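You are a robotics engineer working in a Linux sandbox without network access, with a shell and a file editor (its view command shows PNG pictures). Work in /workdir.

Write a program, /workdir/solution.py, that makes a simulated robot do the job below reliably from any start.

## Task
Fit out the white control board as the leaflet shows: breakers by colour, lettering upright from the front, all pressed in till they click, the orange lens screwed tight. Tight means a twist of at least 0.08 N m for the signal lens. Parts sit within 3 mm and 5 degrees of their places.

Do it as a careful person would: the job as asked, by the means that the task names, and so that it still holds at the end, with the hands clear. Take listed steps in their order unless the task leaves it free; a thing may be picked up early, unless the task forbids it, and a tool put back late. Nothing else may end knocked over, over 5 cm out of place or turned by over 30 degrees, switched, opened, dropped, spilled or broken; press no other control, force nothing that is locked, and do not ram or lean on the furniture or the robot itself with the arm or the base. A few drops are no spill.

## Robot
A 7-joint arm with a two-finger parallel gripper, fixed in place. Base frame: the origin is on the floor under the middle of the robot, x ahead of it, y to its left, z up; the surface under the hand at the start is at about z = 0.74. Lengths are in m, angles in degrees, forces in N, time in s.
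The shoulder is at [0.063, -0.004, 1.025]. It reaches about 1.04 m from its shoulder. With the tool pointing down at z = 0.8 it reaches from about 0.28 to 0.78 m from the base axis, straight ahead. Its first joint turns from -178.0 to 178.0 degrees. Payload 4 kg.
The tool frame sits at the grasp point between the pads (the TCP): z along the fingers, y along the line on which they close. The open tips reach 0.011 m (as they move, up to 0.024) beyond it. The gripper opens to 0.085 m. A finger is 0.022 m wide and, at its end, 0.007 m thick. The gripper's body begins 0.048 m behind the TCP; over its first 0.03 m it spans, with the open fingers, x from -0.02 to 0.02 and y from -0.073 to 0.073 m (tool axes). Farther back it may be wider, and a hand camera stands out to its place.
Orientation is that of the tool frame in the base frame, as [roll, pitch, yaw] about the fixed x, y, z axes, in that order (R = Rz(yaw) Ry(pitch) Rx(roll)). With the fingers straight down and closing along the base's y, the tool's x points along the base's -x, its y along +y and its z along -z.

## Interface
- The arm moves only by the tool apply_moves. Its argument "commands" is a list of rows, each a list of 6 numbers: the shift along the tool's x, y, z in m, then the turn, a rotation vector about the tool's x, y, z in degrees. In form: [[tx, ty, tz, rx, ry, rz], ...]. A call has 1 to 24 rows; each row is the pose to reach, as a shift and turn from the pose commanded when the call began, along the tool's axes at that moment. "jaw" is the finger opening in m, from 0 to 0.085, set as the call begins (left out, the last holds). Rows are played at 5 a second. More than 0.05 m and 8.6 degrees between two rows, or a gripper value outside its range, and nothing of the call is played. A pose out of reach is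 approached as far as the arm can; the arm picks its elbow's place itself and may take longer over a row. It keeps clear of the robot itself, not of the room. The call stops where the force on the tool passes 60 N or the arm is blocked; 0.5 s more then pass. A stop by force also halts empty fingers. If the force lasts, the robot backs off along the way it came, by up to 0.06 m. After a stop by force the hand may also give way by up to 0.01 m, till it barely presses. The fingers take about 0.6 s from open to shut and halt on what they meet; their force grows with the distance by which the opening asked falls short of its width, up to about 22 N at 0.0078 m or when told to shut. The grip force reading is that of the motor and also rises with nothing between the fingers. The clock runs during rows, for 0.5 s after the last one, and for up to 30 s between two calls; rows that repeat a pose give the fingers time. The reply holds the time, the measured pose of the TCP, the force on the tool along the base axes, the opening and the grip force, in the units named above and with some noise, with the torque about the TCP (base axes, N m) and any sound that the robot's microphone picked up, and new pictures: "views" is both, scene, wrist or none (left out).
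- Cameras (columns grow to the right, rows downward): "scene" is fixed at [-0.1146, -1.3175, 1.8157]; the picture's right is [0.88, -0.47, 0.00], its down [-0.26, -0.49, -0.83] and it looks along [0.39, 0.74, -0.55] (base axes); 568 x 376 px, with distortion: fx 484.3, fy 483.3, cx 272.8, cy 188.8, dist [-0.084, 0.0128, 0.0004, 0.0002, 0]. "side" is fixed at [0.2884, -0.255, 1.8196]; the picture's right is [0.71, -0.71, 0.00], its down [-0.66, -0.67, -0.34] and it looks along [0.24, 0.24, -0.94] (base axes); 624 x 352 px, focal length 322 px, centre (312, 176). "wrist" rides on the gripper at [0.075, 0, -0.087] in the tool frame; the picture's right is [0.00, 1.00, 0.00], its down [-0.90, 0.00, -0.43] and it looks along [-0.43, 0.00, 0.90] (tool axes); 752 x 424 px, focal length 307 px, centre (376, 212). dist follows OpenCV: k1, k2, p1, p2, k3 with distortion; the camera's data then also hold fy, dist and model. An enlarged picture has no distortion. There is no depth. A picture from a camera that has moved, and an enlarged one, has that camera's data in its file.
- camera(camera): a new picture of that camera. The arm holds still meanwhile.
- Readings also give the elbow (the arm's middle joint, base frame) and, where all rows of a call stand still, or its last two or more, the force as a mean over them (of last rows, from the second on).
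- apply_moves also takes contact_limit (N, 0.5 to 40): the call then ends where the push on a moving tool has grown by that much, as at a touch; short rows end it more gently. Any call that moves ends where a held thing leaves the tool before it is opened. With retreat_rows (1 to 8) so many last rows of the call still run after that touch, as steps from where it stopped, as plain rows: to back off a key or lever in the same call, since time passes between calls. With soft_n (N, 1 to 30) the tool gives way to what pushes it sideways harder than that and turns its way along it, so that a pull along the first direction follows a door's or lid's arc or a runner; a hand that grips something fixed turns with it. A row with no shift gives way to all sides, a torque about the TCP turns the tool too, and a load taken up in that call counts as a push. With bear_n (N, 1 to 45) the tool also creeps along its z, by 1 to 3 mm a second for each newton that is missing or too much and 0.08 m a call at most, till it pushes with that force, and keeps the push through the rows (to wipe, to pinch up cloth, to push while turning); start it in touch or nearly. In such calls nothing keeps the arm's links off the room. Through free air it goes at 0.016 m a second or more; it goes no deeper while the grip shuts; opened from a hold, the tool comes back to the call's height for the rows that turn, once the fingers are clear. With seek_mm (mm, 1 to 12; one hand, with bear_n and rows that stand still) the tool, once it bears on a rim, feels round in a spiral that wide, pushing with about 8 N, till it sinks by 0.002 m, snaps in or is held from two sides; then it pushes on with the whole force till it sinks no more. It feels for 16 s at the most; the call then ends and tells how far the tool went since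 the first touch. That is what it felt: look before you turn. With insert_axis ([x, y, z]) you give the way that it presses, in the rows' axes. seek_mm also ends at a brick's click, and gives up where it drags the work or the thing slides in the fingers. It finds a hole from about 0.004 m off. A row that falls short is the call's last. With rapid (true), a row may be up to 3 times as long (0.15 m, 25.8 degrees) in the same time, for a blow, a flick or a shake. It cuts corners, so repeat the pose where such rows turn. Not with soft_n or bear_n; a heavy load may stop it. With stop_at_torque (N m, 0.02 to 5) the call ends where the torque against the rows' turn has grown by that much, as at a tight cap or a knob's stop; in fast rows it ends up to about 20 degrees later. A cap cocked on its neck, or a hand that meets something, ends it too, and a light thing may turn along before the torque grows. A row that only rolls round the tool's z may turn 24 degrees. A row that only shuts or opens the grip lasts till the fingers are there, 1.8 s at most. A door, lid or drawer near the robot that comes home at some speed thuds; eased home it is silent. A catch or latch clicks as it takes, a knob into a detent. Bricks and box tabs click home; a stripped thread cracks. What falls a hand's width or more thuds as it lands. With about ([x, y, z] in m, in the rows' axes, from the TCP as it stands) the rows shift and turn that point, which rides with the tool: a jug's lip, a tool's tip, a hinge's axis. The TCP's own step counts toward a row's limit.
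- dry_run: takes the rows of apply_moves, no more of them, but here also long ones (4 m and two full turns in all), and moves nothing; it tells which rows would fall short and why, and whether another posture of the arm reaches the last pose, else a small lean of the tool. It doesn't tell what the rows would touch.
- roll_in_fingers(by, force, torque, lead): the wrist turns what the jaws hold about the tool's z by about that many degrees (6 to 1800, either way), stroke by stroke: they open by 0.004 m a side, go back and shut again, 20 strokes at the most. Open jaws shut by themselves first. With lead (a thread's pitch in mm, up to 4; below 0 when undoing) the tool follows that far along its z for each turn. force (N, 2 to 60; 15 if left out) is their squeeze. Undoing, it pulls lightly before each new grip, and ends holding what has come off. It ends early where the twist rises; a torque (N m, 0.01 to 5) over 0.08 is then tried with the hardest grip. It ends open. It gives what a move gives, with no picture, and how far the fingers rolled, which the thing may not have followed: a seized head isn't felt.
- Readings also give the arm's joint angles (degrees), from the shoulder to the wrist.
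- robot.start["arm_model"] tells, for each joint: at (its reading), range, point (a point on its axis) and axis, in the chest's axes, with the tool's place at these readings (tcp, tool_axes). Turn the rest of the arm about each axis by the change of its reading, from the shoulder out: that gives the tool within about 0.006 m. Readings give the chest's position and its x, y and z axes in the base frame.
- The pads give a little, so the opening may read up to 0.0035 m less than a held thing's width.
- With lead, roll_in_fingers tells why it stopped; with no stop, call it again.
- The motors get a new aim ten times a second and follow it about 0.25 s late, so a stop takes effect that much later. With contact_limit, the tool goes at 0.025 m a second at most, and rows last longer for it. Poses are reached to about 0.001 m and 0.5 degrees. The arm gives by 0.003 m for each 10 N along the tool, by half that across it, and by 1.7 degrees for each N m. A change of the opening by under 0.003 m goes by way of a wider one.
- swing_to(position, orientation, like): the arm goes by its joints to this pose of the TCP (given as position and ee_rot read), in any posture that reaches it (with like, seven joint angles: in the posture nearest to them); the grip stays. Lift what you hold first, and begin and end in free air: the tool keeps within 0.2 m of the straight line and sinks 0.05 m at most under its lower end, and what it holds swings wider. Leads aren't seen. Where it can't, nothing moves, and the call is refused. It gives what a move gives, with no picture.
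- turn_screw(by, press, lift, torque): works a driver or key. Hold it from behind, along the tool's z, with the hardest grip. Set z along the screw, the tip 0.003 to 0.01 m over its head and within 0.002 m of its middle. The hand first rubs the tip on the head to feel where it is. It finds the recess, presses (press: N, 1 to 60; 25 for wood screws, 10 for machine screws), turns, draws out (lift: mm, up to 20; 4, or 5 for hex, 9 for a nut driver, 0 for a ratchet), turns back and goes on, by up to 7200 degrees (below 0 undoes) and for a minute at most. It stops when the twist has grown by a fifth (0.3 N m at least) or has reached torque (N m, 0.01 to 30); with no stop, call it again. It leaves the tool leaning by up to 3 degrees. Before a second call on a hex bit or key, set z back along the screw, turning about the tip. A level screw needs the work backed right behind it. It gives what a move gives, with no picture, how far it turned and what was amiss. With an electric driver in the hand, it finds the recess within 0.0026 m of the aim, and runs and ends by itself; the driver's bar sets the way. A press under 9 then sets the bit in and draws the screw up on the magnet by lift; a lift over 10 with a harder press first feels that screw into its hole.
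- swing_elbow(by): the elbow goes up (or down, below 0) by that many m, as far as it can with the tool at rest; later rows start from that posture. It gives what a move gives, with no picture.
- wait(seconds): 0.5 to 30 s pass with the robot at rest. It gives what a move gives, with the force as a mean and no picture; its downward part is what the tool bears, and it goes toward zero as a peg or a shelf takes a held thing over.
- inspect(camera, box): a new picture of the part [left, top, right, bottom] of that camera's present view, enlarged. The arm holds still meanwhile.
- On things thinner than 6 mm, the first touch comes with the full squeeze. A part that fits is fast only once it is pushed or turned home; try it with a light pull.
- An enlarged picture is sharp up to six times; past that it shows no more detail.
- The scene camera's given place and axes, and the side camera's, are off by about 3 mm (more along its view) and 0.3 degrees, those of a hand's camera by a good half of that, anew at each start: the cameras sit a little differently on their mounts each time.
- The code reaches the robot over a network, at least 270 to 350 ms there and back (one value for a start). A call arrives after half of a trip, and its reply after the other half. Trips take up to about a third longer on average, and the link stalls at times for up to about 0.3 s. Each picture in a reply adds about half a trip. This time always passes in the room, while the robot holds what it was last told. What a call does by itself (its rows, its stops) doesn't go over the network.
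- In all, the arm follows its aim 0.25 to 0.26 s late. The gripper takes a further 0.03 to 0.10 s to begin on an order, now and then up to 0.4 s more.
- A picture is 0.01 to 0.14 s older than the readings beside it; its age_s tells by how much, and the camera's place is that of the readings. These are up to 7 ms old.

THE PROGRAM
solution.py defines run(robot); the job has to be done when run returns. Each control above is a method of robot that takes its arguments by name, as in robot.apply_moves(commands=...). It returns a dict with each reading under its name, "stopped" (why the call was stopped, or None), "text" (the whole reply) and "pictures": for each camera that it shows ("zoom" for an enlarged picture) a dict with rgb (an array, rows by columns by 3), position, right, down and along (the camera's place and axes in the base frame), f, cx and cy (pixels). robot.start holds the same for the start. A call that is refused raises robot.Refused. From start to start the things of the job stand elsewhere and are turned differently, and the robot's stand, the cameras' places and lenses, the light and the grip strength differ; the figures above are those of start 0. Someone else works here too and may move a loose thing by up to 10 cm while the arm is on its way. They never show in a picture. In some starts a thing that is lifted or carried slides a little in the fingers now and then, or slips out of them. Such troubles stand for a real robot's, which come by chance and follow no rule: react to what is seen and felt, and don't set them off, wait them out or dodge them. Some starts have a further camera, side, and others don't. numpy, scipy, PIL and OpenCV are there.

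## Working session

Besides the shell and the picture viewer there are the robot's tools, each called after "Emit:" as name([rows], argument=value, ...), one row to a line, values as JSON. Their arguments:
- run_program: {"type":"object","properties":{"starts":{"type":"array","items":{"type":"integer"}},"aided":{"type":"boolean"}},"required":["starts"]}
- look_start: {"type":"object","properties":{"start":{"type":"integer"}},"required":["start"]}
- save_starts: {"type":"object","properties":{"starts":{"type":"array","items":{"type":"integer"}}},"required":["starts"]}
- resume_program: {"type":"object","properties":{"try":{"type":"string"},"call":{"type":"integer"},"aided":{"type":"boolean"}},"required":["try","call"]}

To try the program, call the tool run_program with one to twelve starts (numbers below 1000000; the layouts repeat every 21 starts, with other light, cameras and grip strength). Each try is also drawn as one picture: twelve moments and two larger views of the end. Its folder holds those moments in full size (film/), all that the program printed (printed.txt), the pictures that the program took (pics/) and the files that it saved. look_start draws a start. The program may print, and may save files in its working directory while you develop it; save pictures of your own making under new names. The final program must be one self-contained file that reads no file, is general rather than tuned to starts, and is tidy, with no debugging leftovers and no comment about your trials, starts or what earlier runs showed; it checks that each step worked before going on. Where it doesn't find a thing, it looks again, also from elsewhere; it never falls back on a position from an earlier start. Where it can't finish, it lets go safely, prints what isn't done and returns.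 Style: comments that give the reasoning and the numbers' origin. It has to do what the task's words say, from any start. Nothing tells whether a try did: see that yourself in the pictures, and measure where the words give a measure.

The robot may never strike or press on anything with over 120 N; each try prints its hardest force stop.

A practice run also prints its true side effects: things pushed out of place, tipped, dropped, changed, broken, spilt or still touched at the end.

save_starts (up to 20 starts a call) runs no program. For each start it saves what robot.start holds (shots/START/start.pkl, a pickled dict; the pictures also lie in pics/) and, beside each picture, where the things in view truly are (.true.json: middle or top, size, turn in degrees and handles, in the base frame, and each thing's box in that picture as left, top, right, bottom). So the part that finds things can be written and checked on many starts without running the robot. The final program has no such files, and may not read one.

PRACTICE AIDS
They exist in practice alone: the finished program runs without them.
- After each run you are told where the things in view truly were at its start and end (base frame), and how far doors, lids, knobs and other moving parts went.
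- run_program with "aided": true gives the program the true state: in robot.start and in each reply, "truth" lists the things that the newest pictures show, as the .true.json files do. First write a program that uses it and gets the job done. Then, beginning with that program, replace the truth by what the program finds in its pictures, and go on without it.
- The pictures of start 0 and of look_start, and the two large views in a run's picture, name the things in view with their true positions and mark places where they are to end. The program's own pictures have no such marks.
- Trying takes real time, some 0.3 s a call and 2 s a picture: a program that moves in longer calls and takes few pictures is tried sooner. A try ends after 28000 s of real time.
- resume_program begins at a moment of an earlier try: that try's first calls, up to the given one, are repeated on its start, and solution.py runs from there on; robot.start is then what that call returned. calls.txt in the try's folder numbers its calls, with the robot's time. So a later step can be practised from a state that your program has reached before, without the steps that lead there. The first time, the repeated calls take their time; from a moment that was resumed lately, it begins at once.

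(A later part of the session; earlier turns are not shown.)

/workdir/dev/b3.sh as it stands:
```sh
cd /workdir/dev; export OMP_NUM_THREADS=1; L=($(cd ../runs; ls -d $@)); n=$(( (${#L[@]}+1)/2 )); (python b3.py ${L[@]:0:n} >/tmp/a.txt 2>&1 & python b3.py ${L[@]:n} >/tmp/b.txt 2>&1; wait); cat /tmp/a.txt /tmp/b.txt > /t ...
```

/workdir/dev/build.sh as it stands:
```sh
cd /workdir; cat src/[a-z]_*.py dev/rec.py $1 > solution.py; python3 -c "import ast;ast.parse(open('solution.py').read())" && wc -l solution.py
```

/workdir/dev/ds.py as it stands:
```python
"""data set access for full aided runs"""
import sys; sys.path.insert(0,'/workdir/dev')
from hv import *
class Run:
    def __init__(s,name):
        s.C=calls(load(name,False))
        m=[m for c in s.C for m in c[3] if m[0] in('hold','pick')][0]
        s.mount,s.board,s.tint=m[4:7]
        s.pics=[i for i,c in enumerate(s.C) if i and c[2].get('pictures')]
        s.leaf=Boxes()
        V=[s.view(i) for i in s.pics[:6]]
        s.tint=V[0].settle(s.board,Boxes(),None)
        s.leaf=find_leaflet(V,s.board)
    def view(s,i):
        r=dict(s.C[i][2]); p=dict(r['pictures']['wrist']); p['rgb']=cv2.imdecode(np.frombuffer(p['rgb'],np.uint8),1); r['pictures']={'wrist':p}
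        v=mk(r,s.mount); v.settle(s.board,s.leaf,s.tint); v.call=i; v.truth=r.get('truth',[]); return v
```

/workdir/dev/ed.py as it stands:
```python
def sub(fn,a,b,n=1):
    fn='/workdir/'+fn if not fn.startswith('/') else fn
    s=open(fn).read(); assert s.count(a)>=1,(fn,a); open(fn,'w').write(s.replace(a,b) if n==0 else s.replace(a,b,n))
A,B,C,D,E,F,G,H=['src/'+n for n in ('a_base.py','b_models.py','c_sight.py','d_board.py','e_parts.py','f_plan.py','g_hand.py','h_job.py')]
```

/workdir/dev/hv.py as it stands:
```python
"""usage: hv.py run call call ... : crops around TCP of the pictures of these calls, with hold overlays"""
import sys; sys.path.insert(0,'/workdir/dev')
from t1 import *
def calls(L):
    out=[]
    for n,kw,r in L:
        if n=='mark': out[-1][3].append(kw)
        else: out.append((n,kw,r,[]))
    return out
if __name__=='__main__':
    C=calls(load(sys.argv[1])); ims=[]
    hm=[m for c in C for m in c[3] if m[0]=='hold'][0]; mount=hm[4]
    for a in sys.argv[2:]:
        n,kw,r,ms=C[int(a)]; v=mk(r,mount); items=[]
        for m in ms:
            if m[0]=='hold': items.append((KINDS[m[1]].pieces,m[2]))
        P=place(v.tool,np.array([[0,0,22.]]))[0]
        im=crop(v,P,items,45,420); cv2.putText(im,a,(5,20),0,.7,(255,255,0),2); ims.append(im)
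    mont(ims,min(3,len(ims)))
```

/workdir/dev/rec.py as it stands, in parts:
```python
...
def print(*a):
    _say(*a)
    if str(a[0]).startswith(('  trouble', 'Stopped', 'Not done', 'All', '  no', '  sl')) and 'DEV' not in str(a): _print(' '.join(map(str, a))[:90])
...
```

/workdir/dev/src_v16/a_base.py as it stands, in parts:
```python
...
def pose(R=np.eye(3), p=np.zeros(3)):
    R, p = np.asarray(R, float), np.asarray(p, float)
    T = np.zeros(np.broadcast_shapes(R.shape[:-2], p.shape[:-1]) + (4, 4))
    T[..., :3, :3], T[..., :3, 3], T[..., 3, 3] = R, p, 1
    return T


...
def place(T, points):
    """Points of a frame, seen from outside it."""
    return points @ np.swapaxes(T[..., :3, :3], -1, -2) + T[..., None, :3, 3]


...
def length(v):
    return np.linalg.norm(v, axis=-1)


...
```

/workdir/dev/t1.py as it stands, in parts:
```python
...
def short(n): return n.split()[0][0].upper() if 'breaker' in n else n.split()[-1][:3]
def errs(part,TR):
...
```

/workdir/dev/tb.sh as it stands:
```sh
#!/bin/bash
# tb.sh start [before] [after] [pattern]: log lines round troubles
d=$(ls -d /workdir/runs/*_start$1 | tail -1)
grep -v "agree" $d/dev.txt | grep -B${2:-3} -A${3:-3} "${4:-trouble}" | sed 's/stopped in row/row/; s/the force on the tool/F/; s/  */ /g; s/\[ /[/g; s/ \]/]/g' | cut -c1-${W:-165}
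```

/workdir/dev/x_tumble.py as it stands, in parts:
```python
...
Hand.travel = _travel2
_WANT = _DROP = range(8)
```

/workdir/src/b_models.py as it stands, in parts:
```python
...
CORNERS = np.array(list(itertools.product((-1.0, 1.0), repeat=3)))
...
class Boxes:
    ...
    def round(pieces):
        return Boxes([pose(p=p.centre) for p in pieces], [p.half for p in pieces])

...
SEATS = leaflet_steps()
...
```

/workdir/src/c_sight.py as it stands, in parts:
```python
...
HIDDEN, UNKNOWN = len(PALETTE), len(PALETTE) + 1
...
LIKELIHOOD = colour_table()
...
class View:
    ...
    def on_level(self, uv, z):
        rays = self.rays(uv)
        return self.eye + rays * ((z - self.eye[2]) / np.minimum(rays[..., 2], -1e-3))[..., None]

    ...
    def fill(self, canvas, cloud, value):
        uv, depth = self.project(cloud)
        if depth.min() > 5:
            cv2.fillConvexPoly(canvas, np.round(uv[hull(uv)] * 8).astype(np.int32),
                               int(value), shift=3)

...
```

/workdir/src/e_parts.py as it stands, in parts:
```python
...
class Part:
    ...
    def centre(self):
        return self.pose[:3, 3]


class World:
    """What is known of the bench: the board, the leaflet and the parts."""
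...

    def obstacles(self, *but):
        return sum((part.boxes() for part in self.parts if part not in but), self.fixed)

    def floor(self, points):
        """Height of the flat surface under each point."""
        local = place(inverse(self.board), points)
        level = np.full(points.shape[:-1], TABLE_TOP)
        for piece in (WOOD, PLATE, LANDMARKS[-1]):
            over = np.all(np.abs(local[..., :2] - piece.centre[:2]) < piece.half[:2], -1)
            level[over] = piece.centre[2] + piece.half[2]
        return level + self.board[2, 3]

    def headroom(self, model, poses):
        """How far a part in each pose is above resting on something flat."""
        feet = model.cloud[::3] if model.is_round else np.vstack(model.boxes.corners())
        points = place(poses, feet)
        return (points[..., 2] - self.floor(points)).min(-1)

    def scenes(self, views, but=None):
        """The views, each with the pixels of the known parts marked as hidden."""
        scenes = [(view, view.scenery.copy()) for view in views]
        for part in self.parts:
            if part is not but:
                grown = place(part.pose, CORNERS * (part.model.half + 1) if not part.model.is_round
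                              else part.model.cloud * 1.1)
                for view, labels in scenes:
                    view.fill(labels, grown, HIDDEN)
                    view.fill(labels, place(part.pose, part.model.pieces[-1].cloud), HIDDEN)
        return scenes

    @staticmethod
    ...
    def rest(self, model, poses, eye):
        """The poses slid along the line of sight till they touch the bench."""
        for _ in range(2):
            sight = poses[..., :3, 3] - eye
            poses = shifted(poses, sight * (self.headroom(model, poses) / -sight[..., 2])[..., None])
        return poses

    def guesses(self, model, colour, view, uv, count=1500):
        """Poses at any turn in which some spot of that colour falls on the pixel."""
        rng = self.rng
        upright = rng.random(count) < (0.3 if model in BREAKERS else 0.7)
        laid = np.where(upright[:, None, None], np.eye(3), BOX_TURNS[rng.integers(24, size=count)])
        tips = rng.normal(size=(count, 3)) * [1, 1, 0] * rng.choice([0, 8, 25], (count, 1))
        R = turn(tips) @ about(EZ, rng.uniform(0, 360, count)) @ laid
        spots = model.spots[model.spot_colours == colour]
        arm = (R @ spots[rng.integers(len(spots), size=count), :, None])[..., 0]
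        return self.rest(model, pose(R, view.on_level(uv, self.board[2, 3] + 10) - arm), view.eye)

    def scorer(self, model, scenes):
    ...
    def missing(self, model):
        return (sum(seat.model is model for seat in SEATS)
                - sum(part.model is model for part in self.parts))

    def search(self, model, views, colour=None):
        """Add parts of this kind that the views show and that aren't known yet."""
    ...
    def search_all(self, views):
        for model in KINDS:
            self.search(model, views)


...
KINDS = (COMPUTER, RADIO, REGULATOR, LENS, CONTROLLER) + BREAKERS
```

Emit:
run_program(starts=[65,72,73,74,77,78], aided=true)

```text
start 65: the program ran to its end; ended at 662 s after 277 calls; force stops 0; side effects: none; picture: runs/020_start65/film.png
truly, at the start (base frame, m): orange breaker middle [0.512, 0.195, 0.77], turned -90.0 degrees; green breaker middle [0.512, -0.315, 0.77], turned -90.0 degrees; yellow breaker middle [0.512, 0.315, 0.77], turned -90.0 degrees; orange breaker middle [0.512, -0.355, 0.77], turned -90.0 degrees; orange breaker middle [0.512, 0.275, 0.77], turned -90.0 degrees; yellow breaker middle [0.512, -0.395, 0.77], turned -90.0 degrees; green breaker middle [0.512, 0.235, 0.77], turned -90.0 degrees; orange breaker middle [0.512, -0.275, 0.77], turned -90.0 degrees; speed controller middle [0.468, 0.375, 0.758], turned 36.0 degrees; speed controller middle [0.426, 0.047, 0.752], turned -92.0 degrees; speed controller middle [0.422, -0.211, 0.752], turned 46.0 degrees; speed controller middle [0.457, -0.364, 0.758], turned -90.0 degrees; robot computer middle [0.589, 0.221, 0.763], turned 100.0 degrees; voltage regulator middle [0.785, -0.314, 0.757], turned -64.0 degrees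; robot radio middle [0.534, -0.465, 0.75], turned 4.0 degrees; signal lens middle [0.64, -0.395, 0.77], turned -90.0 degrees
truly, at the end (base frame, m): orange breaker middle [0.512, 0.195, 0.77], turned -90.0 degrees; green breaker middle [0.512, -0.315, 0.77], turned -90.0 degrees; yellow breaker middle [0.512, 0.315, 0.77], turned -91.0 degrees; orange breaker middle [0.512, -0.355, 0.77], turned -90.0 degrees; orange breaker middle [0.512, 0.275, 0.77], turned -90.0 degrees; yellow breaker middle [0.512, -0.395, 0.77], turned -90.0 degrees; green breaker middle [0.512, 0.235, 0.77], turned -90.0 degrees; orange breaker middle [0.512, -0.275, 0.77], turned -90.0 degrees; speed controller middle [0.546, 0.082, 0.772], turned 90.0 degrees; speed controller middle [0.612, 0.082, 0.772], turned -90.0 degrees; speed controller middle [0.612, -0.162, 0.772], turned -90.0 degrees; speed controller middle [0.546, -0.162, 0.772], turned -90.0 degrees; robot computer middle [0.706, 0.082, 0.772], turned -90.0 degrees; voltage regulator middle [0.706, -0.008, 0.77], turned -90.0 degrees; robot radio middle [0.706, -0.092, 0.77], turned -90.0 degrees; signal lens middle [0.706, -0.183, 0.79], turned 62.0 degrees
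  trouble: the fingers shut to 45 mm, not 56
All 16 parts are in.
calls 278 sim 662 real 770 cpu 46

start 72: the program ran to its end; ended at 657 s after 284 calls; force stops 0; side effects: none; picture: runs/020_start72/film.png
truly, at the start (base frame, m): orange breaker middle [0.577, 0.116, 0.756], turned -38.0 degrees; green breaker middle [0.562, -0.365, 0.77], turned -90.0 degrees; yellow breaker middle [0.562, 0.265, 0.77], turned -90.0 degrees; orange breaker middle [0.562, -0.405, 0.77], turned -90.0 degrees; orange breaker middle [0.562, 0.225, 0.77], turned -90.0 degrees; yellow breaker middle [0.562, -0.445, 0.77], turned -90.0 degrees; green breaker middle [0.562, 0.185, 0.77], turned -90.0 degrees; orange breaker middle [0.562, -0.325, 0.77], turned -90.0 degrees; speed controller middle [0.514, 0.346, 0.752], turned 143.0 degrees; speed controller middle [0.47, 0.207, 0.752], turned -66.0 degrees; speed controller middle [0.701, -0.511, 0.752], turned -5.0 degrees; speed controller middle [0.468, -0.17, 0.752], turned -145.0 degrees; robot computer middle [0.677, 0.308, 0.763], turned 103.0 degrees; voltage regulator middle [0.505, -0.468, 0.757], turned -116.0 degrees; robot radio middle [0.791, -0.463, 0.761], turned 56.0 degrees; signal lens middle [0.71, -0.432, 0.77], turned 33.0 degrees
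truly, at the end (base frame, m): orange breaker middle [0.574, 0.116, 0.756], turned -87.0 degrees; green breaker middle [0.562, -0.365, 0.77], turned -90.0 degrees; yellow breaker middle [0.562, 0.265, 0.77], turned -90.0 degrees; orange breaker middle [0.562, -0.405, 0.77], turned -90.0 degrees; orange breaker middle [0.562, 0.225, 0.77], turned -90.0 degrees; yellow breaker middle [0.562, -0.445, 0.77], turned -90.0 degrees; green breaker middle [0.562, 0.185, 0.77], turned -90.0 degrees; orange breaker middle [0.562, -0.325, 0.77], turned -90.0 degrees; speed controller middle [0.596, 0.032, 0.772], turned 90.0 degrees; speed controller middle [0.662, 0.032, 0.772], turned -90.0 degrees; speed controller middle [0.596, -0.212, 0.772], turned 90.0 degrees; speed controller middle [0.662, -0.212, 0.772], turned 90.0 degrees; robot computer middle [0.756, 0.032, 0.772], turned -90.0 degrees; voltage regulator middle [0.756, -0.058, 0.77], turned -90.0 degrees; robot radio middle [0.756, -0.142, 0.77], turned -90.0 degrees; signal lens middle [0.756, -0.233, 0.79], turned -42.0 degrees
All 16 parts are in.
calls 285 sim 657 real 751 cpu 55

start 73: the program ran to its end; ended at 758 s after 305 calls; force stops 0; side effects: none; picture: runs/020_start73/film.png
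truly, at the start (base frame, m): orange breaker middle [0.512, 0.145, 0.77], turned -90.0 degrees; green breaker middle [0.512, -0.365, 0.77], turned -90.0 degrees; yellow breaker middle [0.512, 0.265, 0.77], turned -90.0 degrees; orange breaker middle [0.512, -0.405, 0.77], turned -90.0 degrees; orange breaker middle [0.512, 0.225, 0.77], turned -90.0 degrees; yellow breaker middle [0.512, -0.445, 0.77], turned -90.0 degrees; green breaker middle [0.512, 0.185, 0.77], turned -90.0 degrees; orange breaker middle [0.512, -0.325, 0.77], turned -90.0 degrees; speed controller middle [0.445, 0.114, 0.752], turned -92.0 degrees; speed controller middle [0.603, 0.324, 0.76], turned 44.0 degrees; speed controller middle [0.8, -0.479, 0.758], turned 126.0 degrees; speed controller middle [0.442, -0.472, 0.752], turned -77.0 degrees; robot computer middle [0.47, 0.353, 0.752], turned 28.0 degrees; voltage regulator middle [0.622, -0.337, 0.761], turned 58.0 degrees; robot radio middle [0.705, -0.324, 0.761], turned 42.0 degrees; signal lens middle [0.64, -0.445, 0.77], turned -90.0 degrees
truly, at the end (base frame, m): orange breaker middle [0.512, 0.145, 0.77], turned -90.0 degrees; green breaker middle [0.512, -0.365, 0.77], turned -90.0 degrees; yellow breaker middle [0.512, 0.265, 0.77], turned -90.0 degrees; orange breaker middle [0.512, -0.405, 0.77], turned -90.0 degrees; orange breaker middle [0.512, 0.225, 0.77], turned -91.0 degrees; yellow breaker middle [0.512, -0.445, 0.77], turned -90.0 degrees; green breaker middle [0.512, 0.185, 0.77], turned -90.0 degrees; orange breaker middle [0.512, -0.325, 0.77], turned -90.0 degrees; speed controller middle [0.612, 0.032, 0.772], turned -90.0 degrees; speed controller middle [0.546, 0.032, 0.772], turned 90.0 degrees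; speed controller middle [0.546, -0.212, 0.772], turned 90.0 degrees; speed controller middle [0.612, -0.212, 0.772], turned -90.0 degrees; robot computer middle [0.706, 0.032, 0.772], turned -90.0 degrees; voltage regulator middle [0.706, -0.058, 0.77], turned -90.0 degrees; robot radio middle [0.706, -0.142, 0.77], turned -90.0 degrees; signal lens middle [0.706, -0.233, 0.79], turned 103.0 degrees
  trouble: the computer is not where it was
All 16 parts are in.
calls 306 sim 758 real 867 cpu 72

start 74: the program ran to its end; ended at 712 s after 291 calls; force stops 0; side effects: none; picture: runs/020_start74/film.png
truly, at the start (base frame, m): orange breaker middle [0.512, 0.345, 0.77], turned -90.0 degrees; green breaker middle [0.512, -0.165, 0.77], turned -90.0 degrees; yellow breaker middle [0.512, 0.465, 0.77], turned -90.0 degrees; orange breaker middle [0.512, -0.205, 0.77], turned -90.0 degrees; orange breaker middle [0.512, 0.425, 0.77], turned -90.0 degrees; yellow breaker middle [0.512, -0.245, 0.77], turned -90.0 degrees; green breaker middle [0.512, 0.385, 0.77], turned -90.0 degrees; orange breaker middle [0.512, -0.125, 0.77], turned -90.0 degrees; speed controller middle [0.741, 0.471, 0.763], turned 165.0 degrees; speed controller middle [0.52, 0.519, 0.761], turned 21.0 degrees; speed controller middle [0.413, -0.235, 0.752], turned 54.0 degrees; speed controller middle [0.614, -0.286, 0.763], turned 20.0 degrees; robot computer middle [0.601, 0.38, 0.763], turned 156.0 degrees; voltage regulator middle [0.797, -0.294, 0.75], turned -107.0 degrees; robot radio middle [0.777, -0.192, 0.76], turned 160.0 degrees; signal lens middle [0.695, -0.264, 0.77], turned -43.0 degrees
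truly, at the end (base frame, m): orange breaker middle [0.513, 0.344, 0.77], turned -90.0 degrees; green breaker middle [0.512, -0.165, 0.77], turned -90.0 degrees; yellow breaker middle [0.512, 0.465, 0.77], turned -90.0 degrees; orange breaker middle [0.512, -0.205, 0.77], turned -90.0 degrees; orange breaker middle [0.512, 0.425, 0.77], turned -90.0 degrees; yellow breaker middle [0.512, -0.245, 0.77], turned -90.0 degrees; green breaker middle [0.512, 0.385, 0.77], turned -91.0 degrees; orange breaker middle [0.512, -0.125, 0.77], turned -90.0 degrees; speed controller middle [0.612, 0.232, 0.772], turned 90.0 degrees; speed controller middle [0.546, -0.012, 0.772], turned 90.0 degrees; speed controller middle [0.546, 0.232, 0.772], turned 90.0 degrees; speed controller middle [0.612, -0.012, 0.772], turned 90.0 degrees; robot computer middle [0.706, 0.232, 0.772], turned -90.0 degrees; voltage regulator middle [0.706, 0.142, 0.77], turned -90.0 degrees; robot radio middle [0.706, 0.058, 0.77], turned -90.0 degrees; signal lens middle [0.706, -0.033, 0.79], turned -138.0 degrees
  trouble: it did not click
  trouble: the fingers shut to 32 mm, not 44
All 16 parts are in.
calls 292 sim 711 real 868 cpu 61

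start 77: the program ran to its end; ended at 736 s after 293 calls; force stops 0; side effects: none; picture: runs/020_start77/film.png
truly, at the start (base frame, m): orange breaker middle [0.495, 0.305, 0.756], turned -106.0 degrees; green breaker middle [0.512, -0.165, 0.77], turned -90.0 degrees; yellow breaker middle [0.512, 0.465, 0.77], turned -90.0 degrees; orange breaker middle [0.512, -0.205, 0.77], turned -90.0 degrees; orange breaker middle [0.512, 0.425, 0.77], turned -90.0 degrees; yellow breaker middle [0.512, -0.245, 0.77], turned -90.0 degrees; green breaker middle [0.512, 0.385, 0.77], turned -90.0 degrees; orange breaker middle [0.512, -0.125, 0.77], turned -90.0 degrees; speed controller middle [0.725, 0.475, 0.763], turned 122.0 degrees; speed controller middle [0.422, 0.155, 0.752], turned 92.0 degrees; speed controller middle [0.649, -0.126, 0.763], turned -135.0 degrees; speed controller middle [0.67, -0.32, 0.758], turned 103.0 degrees; robot computer middle [0.607, 0.519, 0.761], turned 160.0 degrees; voltage regulator middle [0.818, -0.142, 0.75], turned -22.0 degrees; robot radio middle [0.419, -0.139, 0.75], turned -27.0 degrees; signal lens middle [0.64, -0.245, 0.77], turned -90.0 degrees
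truly, at the end (base frame, m): orange breaker middle [0.495, 0.305, 0.756], turned -106.0 degrees; green breaker middle [0.512, -0.165, 0.77], turned -90.0 degrees; yellow breaker middle [0.513, 0.465, 0.77], turned -90.0 degrees; orange breaker middle [0.512, -0.205, 0.77], turned -90.0 degrees; orange breaker middle [0.512, 0.409, 0.762], turned 90.0 degrees; yellow breaker middle [0.512, -0.245, 0.77], turned -90.0 degrees; green breaker middle [0.512, 0.385, 0.77], turned -90.0 degrees; orange breaker middle [0.512, -0.125, 0.77], turned -90.0 degrees; speed controller middle [0.612, 0.232, 0.772], turned 90.0 degrees; speed controller middle [0.546, 0.232, 0.772], turned 90.0 degrees; speed controller middle [0.612, -0.012, 0.772], turned -90.0 degrees; speed controller middle [0.546, -0.012, 0.772], turned 90.0 degrees; robot computer middle [0.706, 0.232, 0.772], turned -90.0 degrees; voltage regulator middle [0.706, 0.142, 0.77], turned -90.0 degrees; robot radio middle [0.706, 0.058, 0.77], turned -90.0 degrees; signal lens middle [0.706, -0.033, 0.79], turned 83.0 degrees
All 16 parts are in.
calls 294 sim 736 real 903 cpu 74

start 78: the program ran to its end; ended at 767 s after 309 calls; force stops 0; side effects: none; picture: runs/020_start78/film.png
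truly, at the start (base frame, m): orange breaker middle [0.512, 0.145, 0.77], turned -90.0 degrees; green breaker middle [0.512, -0.368, 0.771], turned -90.0 degrees; yellow breaker middle [0.512, 0.265, 0.77], turned -90.0 degrees; orange breaker middle [0.512, -0.405, 0.77], turned -90.0 degrees; orange breaker middle [0.512, 0.225, 0.77], turned -90.0 degrees; yellow breaker middle [0.512, -0.445, 0.77], turned -90.0 degrees; green breaker middle [0.512, 0.185, 0.77], turned -90.0 degrees; orange breaker middle [0.517, -0.346, 0.763], turned -90.0 degrees; speed controller middle [0.619, 0.147, 0.763], turned 84.0 degrees; speed controller middle [0.521, 0.324, 0.758], turned -180.0 degrees; speed controller middle [0.445, -0.511, 0.752], turned -4.0 degrees; speed controller middle [0.692, -0.486, 0.763], turned 81.0 degrees; robot computer middle [0.744, 0.258, 0.763], turned -141.0 degrees; voltage regulator middle [0.812, -0.458, 0.75], turned 106.0 degrees; robot radio middle [0.773, -0.357, 0.761], turned -53.0 degrees; signal lens middle [0.623, -0.43, 0.77], turned 68.0 degrees
truly, at the end (base frame, m): orange breaker middle [0.512, 0.145, 0.77], turned -89.0 degrees; green breaker middle [0.512, -0.368, 0.771], turned -90.0 degrees; yellow breaker middle [0.512, 0.265, 0.77], turned -90.0 degrees; orange breaker middle [0.512, -0.405, 0.77], turned -90.0 degrees; orange breaker middle [0.512, 0.225, 0.77], turned -90.0 degrees; yellow breaker middle [0.512, -0.445, 0.77], turned -90.0 degrees; green breaker middle [0.512, 0.185, 0.77], turned -90.0 degrees; orange breaker middle [0.517, -0.346, 0.763], turned -90.0 degrees; speed controller middle [0.612, 0.032, 0.772], turned -90.0 degrees; speed controller middle [0.546, -0.212, 0.772], turned -90.0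 degrees; speed controller middle [0.546, 0.032, 0.772], turned -90.0 degrees; speed controller middle [0.612, -0.212, 0.772], turned 90.0 degrees; robot computer middle [0.706, 0.032, 0.772], turned -90.0 degrees; voltage regulator middle [0.706, -0.058, 0.77], turned -90.0 degrees; robot radio middle [0.706, -0.142, 0.77], turned -90.0 degrees; signal lens middle [0.706, -0.233, 0.79], turned 171.0 degrees
  trouble: the fingers shut to 20 mm, not 32
  trouble: stopped in row 2: the held thing left the tool; the commanded pose is now the m
  trouble: it did not click
All 16 parts are in.
calls 310 sim 767 real 927 cpu 69
```

```bash
cd /workdir; grep -c "DEV drop" runs/020_*/dev.txt; grep -h "found" runs/020_*/dev.txt | awk '{n=substr($1,2)+0; if(n>9) print}' | grep -v breaker | sed 's/.*found //; s/\[.*\]//' | awk '{print $(NF-3), int(($(NF-1)+22)/45)*45}' | sort | uniq -c | tr '\n' ';'; echo; cd dev; for s in 65 73 74 78; do echo == $s; W=140 bash tb.sh $s 3 3 "trouble: [^D]"; done
```

```text
runs/020_start65/dev.txt:8
runs/020_start72/dev.txt:8
runs/020_start73/dev.txt:8
runs/020_start74/dev.txt:8
runs/020_start77/dev.txt:8
runs/020_start78/dev.txt:8
      6 computer 0;      1 computer 45;     17 controller 0;      2 controller 180;      6 controller 90;      3 lens 0;      3 lens 90;      6 radio 0;      1 radio 180;      4 regulator 0;      2 regulator 90;
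== 65
[23 86] found computer [86.5 203.9 12.3] tilt 11 2
[24 88] refit computer True [0.1 -0.2 -0.4 -0.4 -0. 0.] 3 [4.71, 0.82, 0.96, 0.0] at [86.6 203.7 12.] tilt 11
[24 88] computer for the frame at (126, 122)
[30 98] trouble: the fingers shut to 45 mm, not 56
[32 103] refit computer True [-37.6 58.9 -8.2 11. 0.1 8.9] 1 [4.68, 0.66, 0.95, 0.25] at [49. 262.6 3.8] tilt 0
[40 132] refit computer True [-0.2 -0.4 0.6 -0.1 0. 0.2] 2 [4.8, 0.69, 0.95, 0.25] at [48.8 262.2 4.4] tilt 0
[40 132] computer for the frame at (126, 122)
== 73
[22 85] refit yellow breaker True [-0.1 0.3 -0.2 -0.1 0. -0.1] 3 [3.0, 0.86, 0.96, 0.45] at [-68. 355.5 14.7] tilt 0
[22 85] found computer [-17.8 329.9 22.8] tilt 28 2
[23 90] refit computer False [0. 0. 0. 0. 0. 0.] 2 [0.07, 0.1, 0.62, 0.25] at [-17.8 329.9 22.8] tilt 28
[23 90] trouble: the computer is not where it was
[26 99] found computer [24.2 298. 3.9] tilt 0 1
[33 123] refit computer True [-0.1 0.1 0. -0.1 -0.1 -0.1] 2 [4.85, 0.74, 0.95, 0.25] at [24.2 298.1 3.9] tilt 0
[33 123] computer for the frame at (126, 122)
== 74
[45 129] trouble: DEV drop regulator at [126. 29. 69.]
[49 138] found regulator [125.8 28.2 17.3] tilt 5 2
[52 149] it was pressed regulator False
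[52 149] trouble: it did not click
[54 153] refit regulator True [0.6 1.8 -4.3 -7.3 5.7 -1.9] 1 [4.02, 0.83, 0.98, -0.03] at [126.3 30. 13.] tilt 5
[55 157] refit regulator True [-0.1 -0.4 1.1 -1.1 -0.5 0.1] 2 [3.69, 0.74, 0.98, 0.0] at [126.2 29.6 14.] tilt 6
[63 184] refit regulator True [0.1 -0. -0.1 -0.3 -0.7 0.2] 3 [3.84, 0.81, 0.97, 0.0] at [126.3 29.6 13.9] tilt 7
--
[73 201] at [0.1 0. -0.3] tilt 0.5 F [1.3 -0.7 0.3] M [0.19, 0.16, 0.04] ['snap'] row 7: F lean 1
[76 207] refit radio True [0.1 -0.1 -0.1 0.1 0. -0.2] 3 [4.73, 0.61, 1.0, 0.0] at [197.5 -301.8 0.7] tilt 14
[76 207] radio for the frame at (126, -52)
[82 217] trouble: the fingers shut to 32 mm, not 44
[84 221] refit radio True [59.2 -29.3 -7.4 -1.3 -11.8 -5.3] 1 [2.85, 0.47, 0.81, 0.0] at [256.7 -331.2 -6.8] tilt 3
[85 225] refit radio False [0. 0. 0. 0. 0. 0.] 1 [3.13, 0.74, 0.97, 0.25] at [256.7 -331.2 -6.8] tilt 3
[85 225] found radio [262.9 -333.3 -8.9] tilt 0 1
== 78
[100 252] at [0.2 -0.1 -0.1] tilt 0.7 F [2.1 -0.9 -0.7] M [-0.12, 0.41, -0.09] ['snap'] row 9: F lean 1
[104 260] refit signal lens True [-0.2 0.5 0.3 -0. -0. -0.2] 3 [5.18, 0.79, 1.0, 0.6] at [43. -339.6 11.1] tilt 0
[104 260] signal lens for the socket at (126, -143)
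[110 270] trouble: the fingers shut to 20 mm, not 32
[112 273] refit signal lens True [44.4 38.3 -0.5 0. -0.1 -174.7] 1 [5.3, 0.92, 1.0, 0.6] at [87.4 -301.3 10.6] tilt 0
[112 273] refit green breaker True [-5.5 -3.1 6.4 -114.4 54.8 -126.6] 2 [0.83, 0.15, 0.51, 0.45] at [-67.5 -275.9 14.2] tilt 26
[113 278] refit green breaker True [-0.1 -3.3 2. -10.3 9.2 3.6] 3 [2.66, 0.87, 0.9, 0.0] at [-67.6 -279.2 16.2] tilt 14
--
[184 470] refit speed controller True [-0.1 -0.1 0.6 -0.2 -0.6 0.1] 3 [2.62, 0.62, 1.0, -0.16] at [67.6 155.4 19.8] tilt 80
[184 470] speed controller for the bench at (50, 240), on the way
[188 478] picked cost 7.7 w 70/84 lean 20 open 70.2 miss [-0.2 1.1 -1.1 -0.3 -0.3 0.1] F [0.3 -0.3 1.1] j [16. 45. 4. 96. 26. 25. 125.]
[190 485] trouble: row 2: the held thing left the tool; the commanded pose is now the measured one
[195 496] found speed controller [6.1 137.6 17.3] tilt 8 2
[202 520] refit speed controller True [-0.1 0.5 -1.7 6.1 5.3 -0.] 3 [2.88, 0.81, 0.77, -0.15] at [6.1 138.1 15.7] tilt 2
[202 520] speed controller for the frame at (32, 122)
--
[222 558] trouble: DEV drop speed controller at [31. -123. 87.]
[226 566] found speed controller [32.5 -123.5 13.3] tilt 5 2
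[229 578] it was pressed speed controller False
[229 578] trouble: it did not click
[231 584] refit speed controller True [-0.1 -0. 0. -0. 0.2 -0.] 3 [3.08, 0.79, 0.86, 0.0] at [32.4 -123.5 13.3] tilt 5
[232 588] refit speed controller True [0. 0. -0.1 -0. 0.1 -0.1] 3 [2.96, 0.74, 0.89, 0.0] at [32.4 -123.5 13.2] tilt 5
[239 611] refit speed controller True [0.2 -0.1 -0.3 0.4 0. 0.1] 3 [2.86, 0.65, 0.78, 0.25] at [32.6 -123.6 12.9] tilt 5
```

```bash
cd /workdir/dev; grep -n "trouble\|found orange\|found green\|found yellow\|slid" ../runs/019_start68/dev.txt | cut -d: -f2- | awk '{n=substr($1,2)+0; if(n>240) print}' | sed 's/  */ /g' | cut -c1-100 | head -30; python - <<'E'
from ds import *
R=Run('019_start68'); print(R.board[:3,3], (np.array([544,-239,786])-R.board[:3,3]).round())
E
```

```text
[253 738] trouble: DEV drop orange breaker at [-11. -78. 86.]
[262 764] found orange breaker [ -45.3 -137.5 18.6] tilt 77 2
[283 808] trouble: DEV drop orange breaker at [ 29. -39. 87.]
[287 816] found orange breaker [ 5.2 -82.7 15. ] tilt 90 2
[333 932] trouble: the fingers met something 7 mm short of the grip
[336 941] found orange breaker [ -33.9 -145.5 5. ] tilt 90 2
[336 941] sliding the orange breaker
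[336 941] trouble: neither a grip nor a fingertip reaches it
[345 972] sliding the orange breaker
[345 972] trouble: neither a grip nor a fingertip reaches it
[348 981] sliding the orange breaker
[348 981] trouble: neither a grip nor a fingertip reaches it
[351 990] sliding the orange breaker
[351 990] trouble: neither a grip nor a fingertip reaches it
[361 1022] sliding the orange breaker
[361 1022] trouble: neither a grip nor a fingertip reaches it
[371 1042] trouble: DEV drop green breaker at [13. 56. 86.]
[376 1054] found green breaker [ 3.4 188.1 1.7] tilt 113 1
[384 1073] trouble: DEV drop green breaker at [ 1. -68. 86.]
[390 1089] found green breaker [-175. -344.8 -4. ] tilt 90 1
[440 1206] trouble: DEV drop green breaker at [ 26. 103. 100.]
[444 1217] found green breaker [ 50.6 257.8 -3. ] tilt 90 1
[452 1238] trouble: DEV drop green breaker at [ -6. 71. 105.]
[457 1251] found green breaker [25.6 69.7 10.4] tilt 114 2
[471 1291] trouble: DEV drop green breaker at [ 90. 240. 69.]
[475 1302] found green breaker [ 78.9 214.4 -3.1] tilt 90 2
[483 1323] trouble: DEV drop green breaker at [-31. -13. 85.]
[487 1334] found green breaker [-18. -27.3 24.4] tilt 103 2
[487 1334] sliding the green breaker
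[491 1344] trouble: no grip reaches it
[579.72 -90.15 758.58] [ -36. -149.   27.]
```

```bash
cd /workdir/dev; python - <<'E'
from ed import *
sub(E,"""            level[over] = piece.centre[2] + piece.half[2]
        return level + self.board[2, 3]
""","""            level[over] = piece.centre[2] + piece.half[2]
        # The top of a seated box carries what has come down on it.
        for part in self.framed():
            top = part.seat.pose[2, 3] + part.model.top
            over = np.all(np.abs(local[..., :2] - part.seat.pose[:2, 3]) < part.model.half[1::-1], -1)
            level[over & (local[..., 2] > top - 8)] = top
        return level + self.board[2, 3]
""")
sub(E,"""    def obstacles(self, *but):""","""    def framed(self):
        return [part for part in self.parts if part.seat and part.seat.kind == 'frame']

    def obstacles(self, *but):""")
sub(E,'''        """The views, each with the pixels of the known parts marked as hidden."""
        scenes = [(view, view.scenery.copy()) for view in views]
        for part in self.parts:
            if part is not but:
                grown = place(part.pose, CORNERS * (part.model.half + 1) if not part.model.is_round
                              else part.model.cloud * 1.1)
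                for view, labels in scenes:
                    view.fill(labels, grown, HIDDEN)
                    view.fill(labels, place(part.pose, part.model.pieces[-1].cloud), HIDDEN)
        return scenes
''','''        """The views, each with the pixels of the known parts marked as hidden. Where
        a seated box shows a colour that isn't its own, something may lie on it."""
        scenes = []
        parts, framed = [part for part in self.parts if part is not but], self.framed()
        for view in views:
            labels, own = view.scenery.copy(), np.full_like(view.scenery, HIDDEN)
            for part in sorted(parts, key=lambda part: (part not in framed, -length(part.centre - view.eye))):
                model = part.model
                for cloud in ([1.1 * model.cloud] if model.is_round
                              else [CORNERS * (model.half + 1), model.pieces[-1].cloud]):
                    view.fill(labels, place(part.pose, cloud), HIDDEN)
                    view.fill(own, place(part.pose, cloud), HIDDEN)
                for piece in model.pieces if part in framed else ():
                    view.fill(own, place(part.pose, piece.cloud), piece.colour)
            strange = (LIKELIHOOD[own, view.codes] < -3.5) & (view.scenery != HIDDEN)
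            scenes.append((view, np.where(strange, own, labels)))
        return scenes
''')
sub(E,"""        return self.rest(model, pose(R, view.on_level(uv, self.board[2, 3] + 10) - arm), view.eye)
""","""        levels = self.board[2, 3] + rng.choice([10, 10, 35], count)
        return self.rest(model, pose(R, view.on_level(uv, levels) - arm), view.eye)
""")
E
cat > b4.py <<'E'
"""replay of look_round from world marks: usage b4.py rundir..."""
from ds import *
def isp(t): return any(short(m.name)==short(t['name']) for m in KINDS)
def world_at(R,m):
    W=World(R.board,R.leaf)
    for k,T,s in m[1]:
        p=Part(KINDS[k],T,[]); p.seat=SEATS[s] if s>=0 else None; W.parts.append(p)
    return W
def cases(name):
    R=Run(name)
    for c,call in enumerate(R.C):
        for m in call[3]:
            if m[0]=='world' and len(m[1])<16:
                idx=[i for i in R.pics if i>c and R.C[i][2]['opening']>0.083][:4]
                yield R,c,world_at(R,m),[R.view(i) for i in idx],m[2]
if __name__=='__main__':
  for name in sys.argv[1:]:
    for R,c,W,V,near in cases(name):
        old=list(W.parts); log=[]; f=W.fit; TR=[t for v in V for t in v.truth if isp(t)]; want=[m for m in KINDS if W.missing(m)]
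        def fit(*a,**k):
            r=f(*a,**k)
            if r and len(a)<4: log.append((round(r[0],1),int(length(errs(r[1],TR)[1])),round(W.last[1],2)))
            return r
        W.fit=fit; t0=time.time()
        for k in range(1,len(V)+1):
            if k>1: W.search_all(V[:k][-3:])
            for model in want:
                if k>2 and model.pieces[0].colour!=model.key: W.search(model,V[:k][-3:],model.pieces[0].colour)
            if not any(W.missing(m) for m in KINDS): break
        s='NONE' if any(W.missing(m) for m in KINDS) else ''
        for p in W.parts[len(old):]:
            t,e,dy,dt=errs(p,TR); s+=' tilt%d e%.1f y%.0f t%.0f v%d %s'%(t['tilt'] if t else -1,length(e),dy,dt,len(p.views),'BAD'*int(length(e)>4 or abs(dt)>10 or abs(dy)>8))
        print(name[-2:],c,*[short(m.name) for m in want],s,'k%d %.0fs'%(k,time.time()-t0),' '.join('%.1f/%d/%.2f'%l for l in log[:5]),flush=True)
E
sed 's/b3/b4/g' b3.sh > b4.sh; time bash b4.sh '020_*'; tr ' ' '\n' < /tmp/b4.txt | grep '/.*/' | awk -F/ '{ if($2<6) t[int($1*2)/2]++; else p[int($1*2)/2]++ } END { for(k in t) print "true",k,t[k]; for(k in p) print "false",k,p[k] }' | sort | tr '\n' ';'
```

```text
50
73 141 len  tilt94 e8.0 y0 t-74 v1 BAD k2 1s 3.5/7/0.51
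78 180 con  tilt100 e4.2 y0 t-20 v3 BAD k3 4s 2.2/4/0.59
false 0 6;false 0.5 3;false 1 2;false 3.5 1;true 0 1;true 0.5 1;true 1 2;true 1.5 1;true 2 6;true 2.5 12;true 3 3;true 3.5 12;true 4 10;true 4.5 6;true 5 3;
real	0m38.173s
user	1m2.576s
sys	0m0.608s
```

```bash
cd /workdir/dev; sed 's/^_WANT = _DROP = range(8)/_WANT = range(16); _DROP = range(8, 16)/' x_tumble.py > x_tumble2.py; bash build.sh dev/x_tumble2.py
```

```text
2438 solution.py
```

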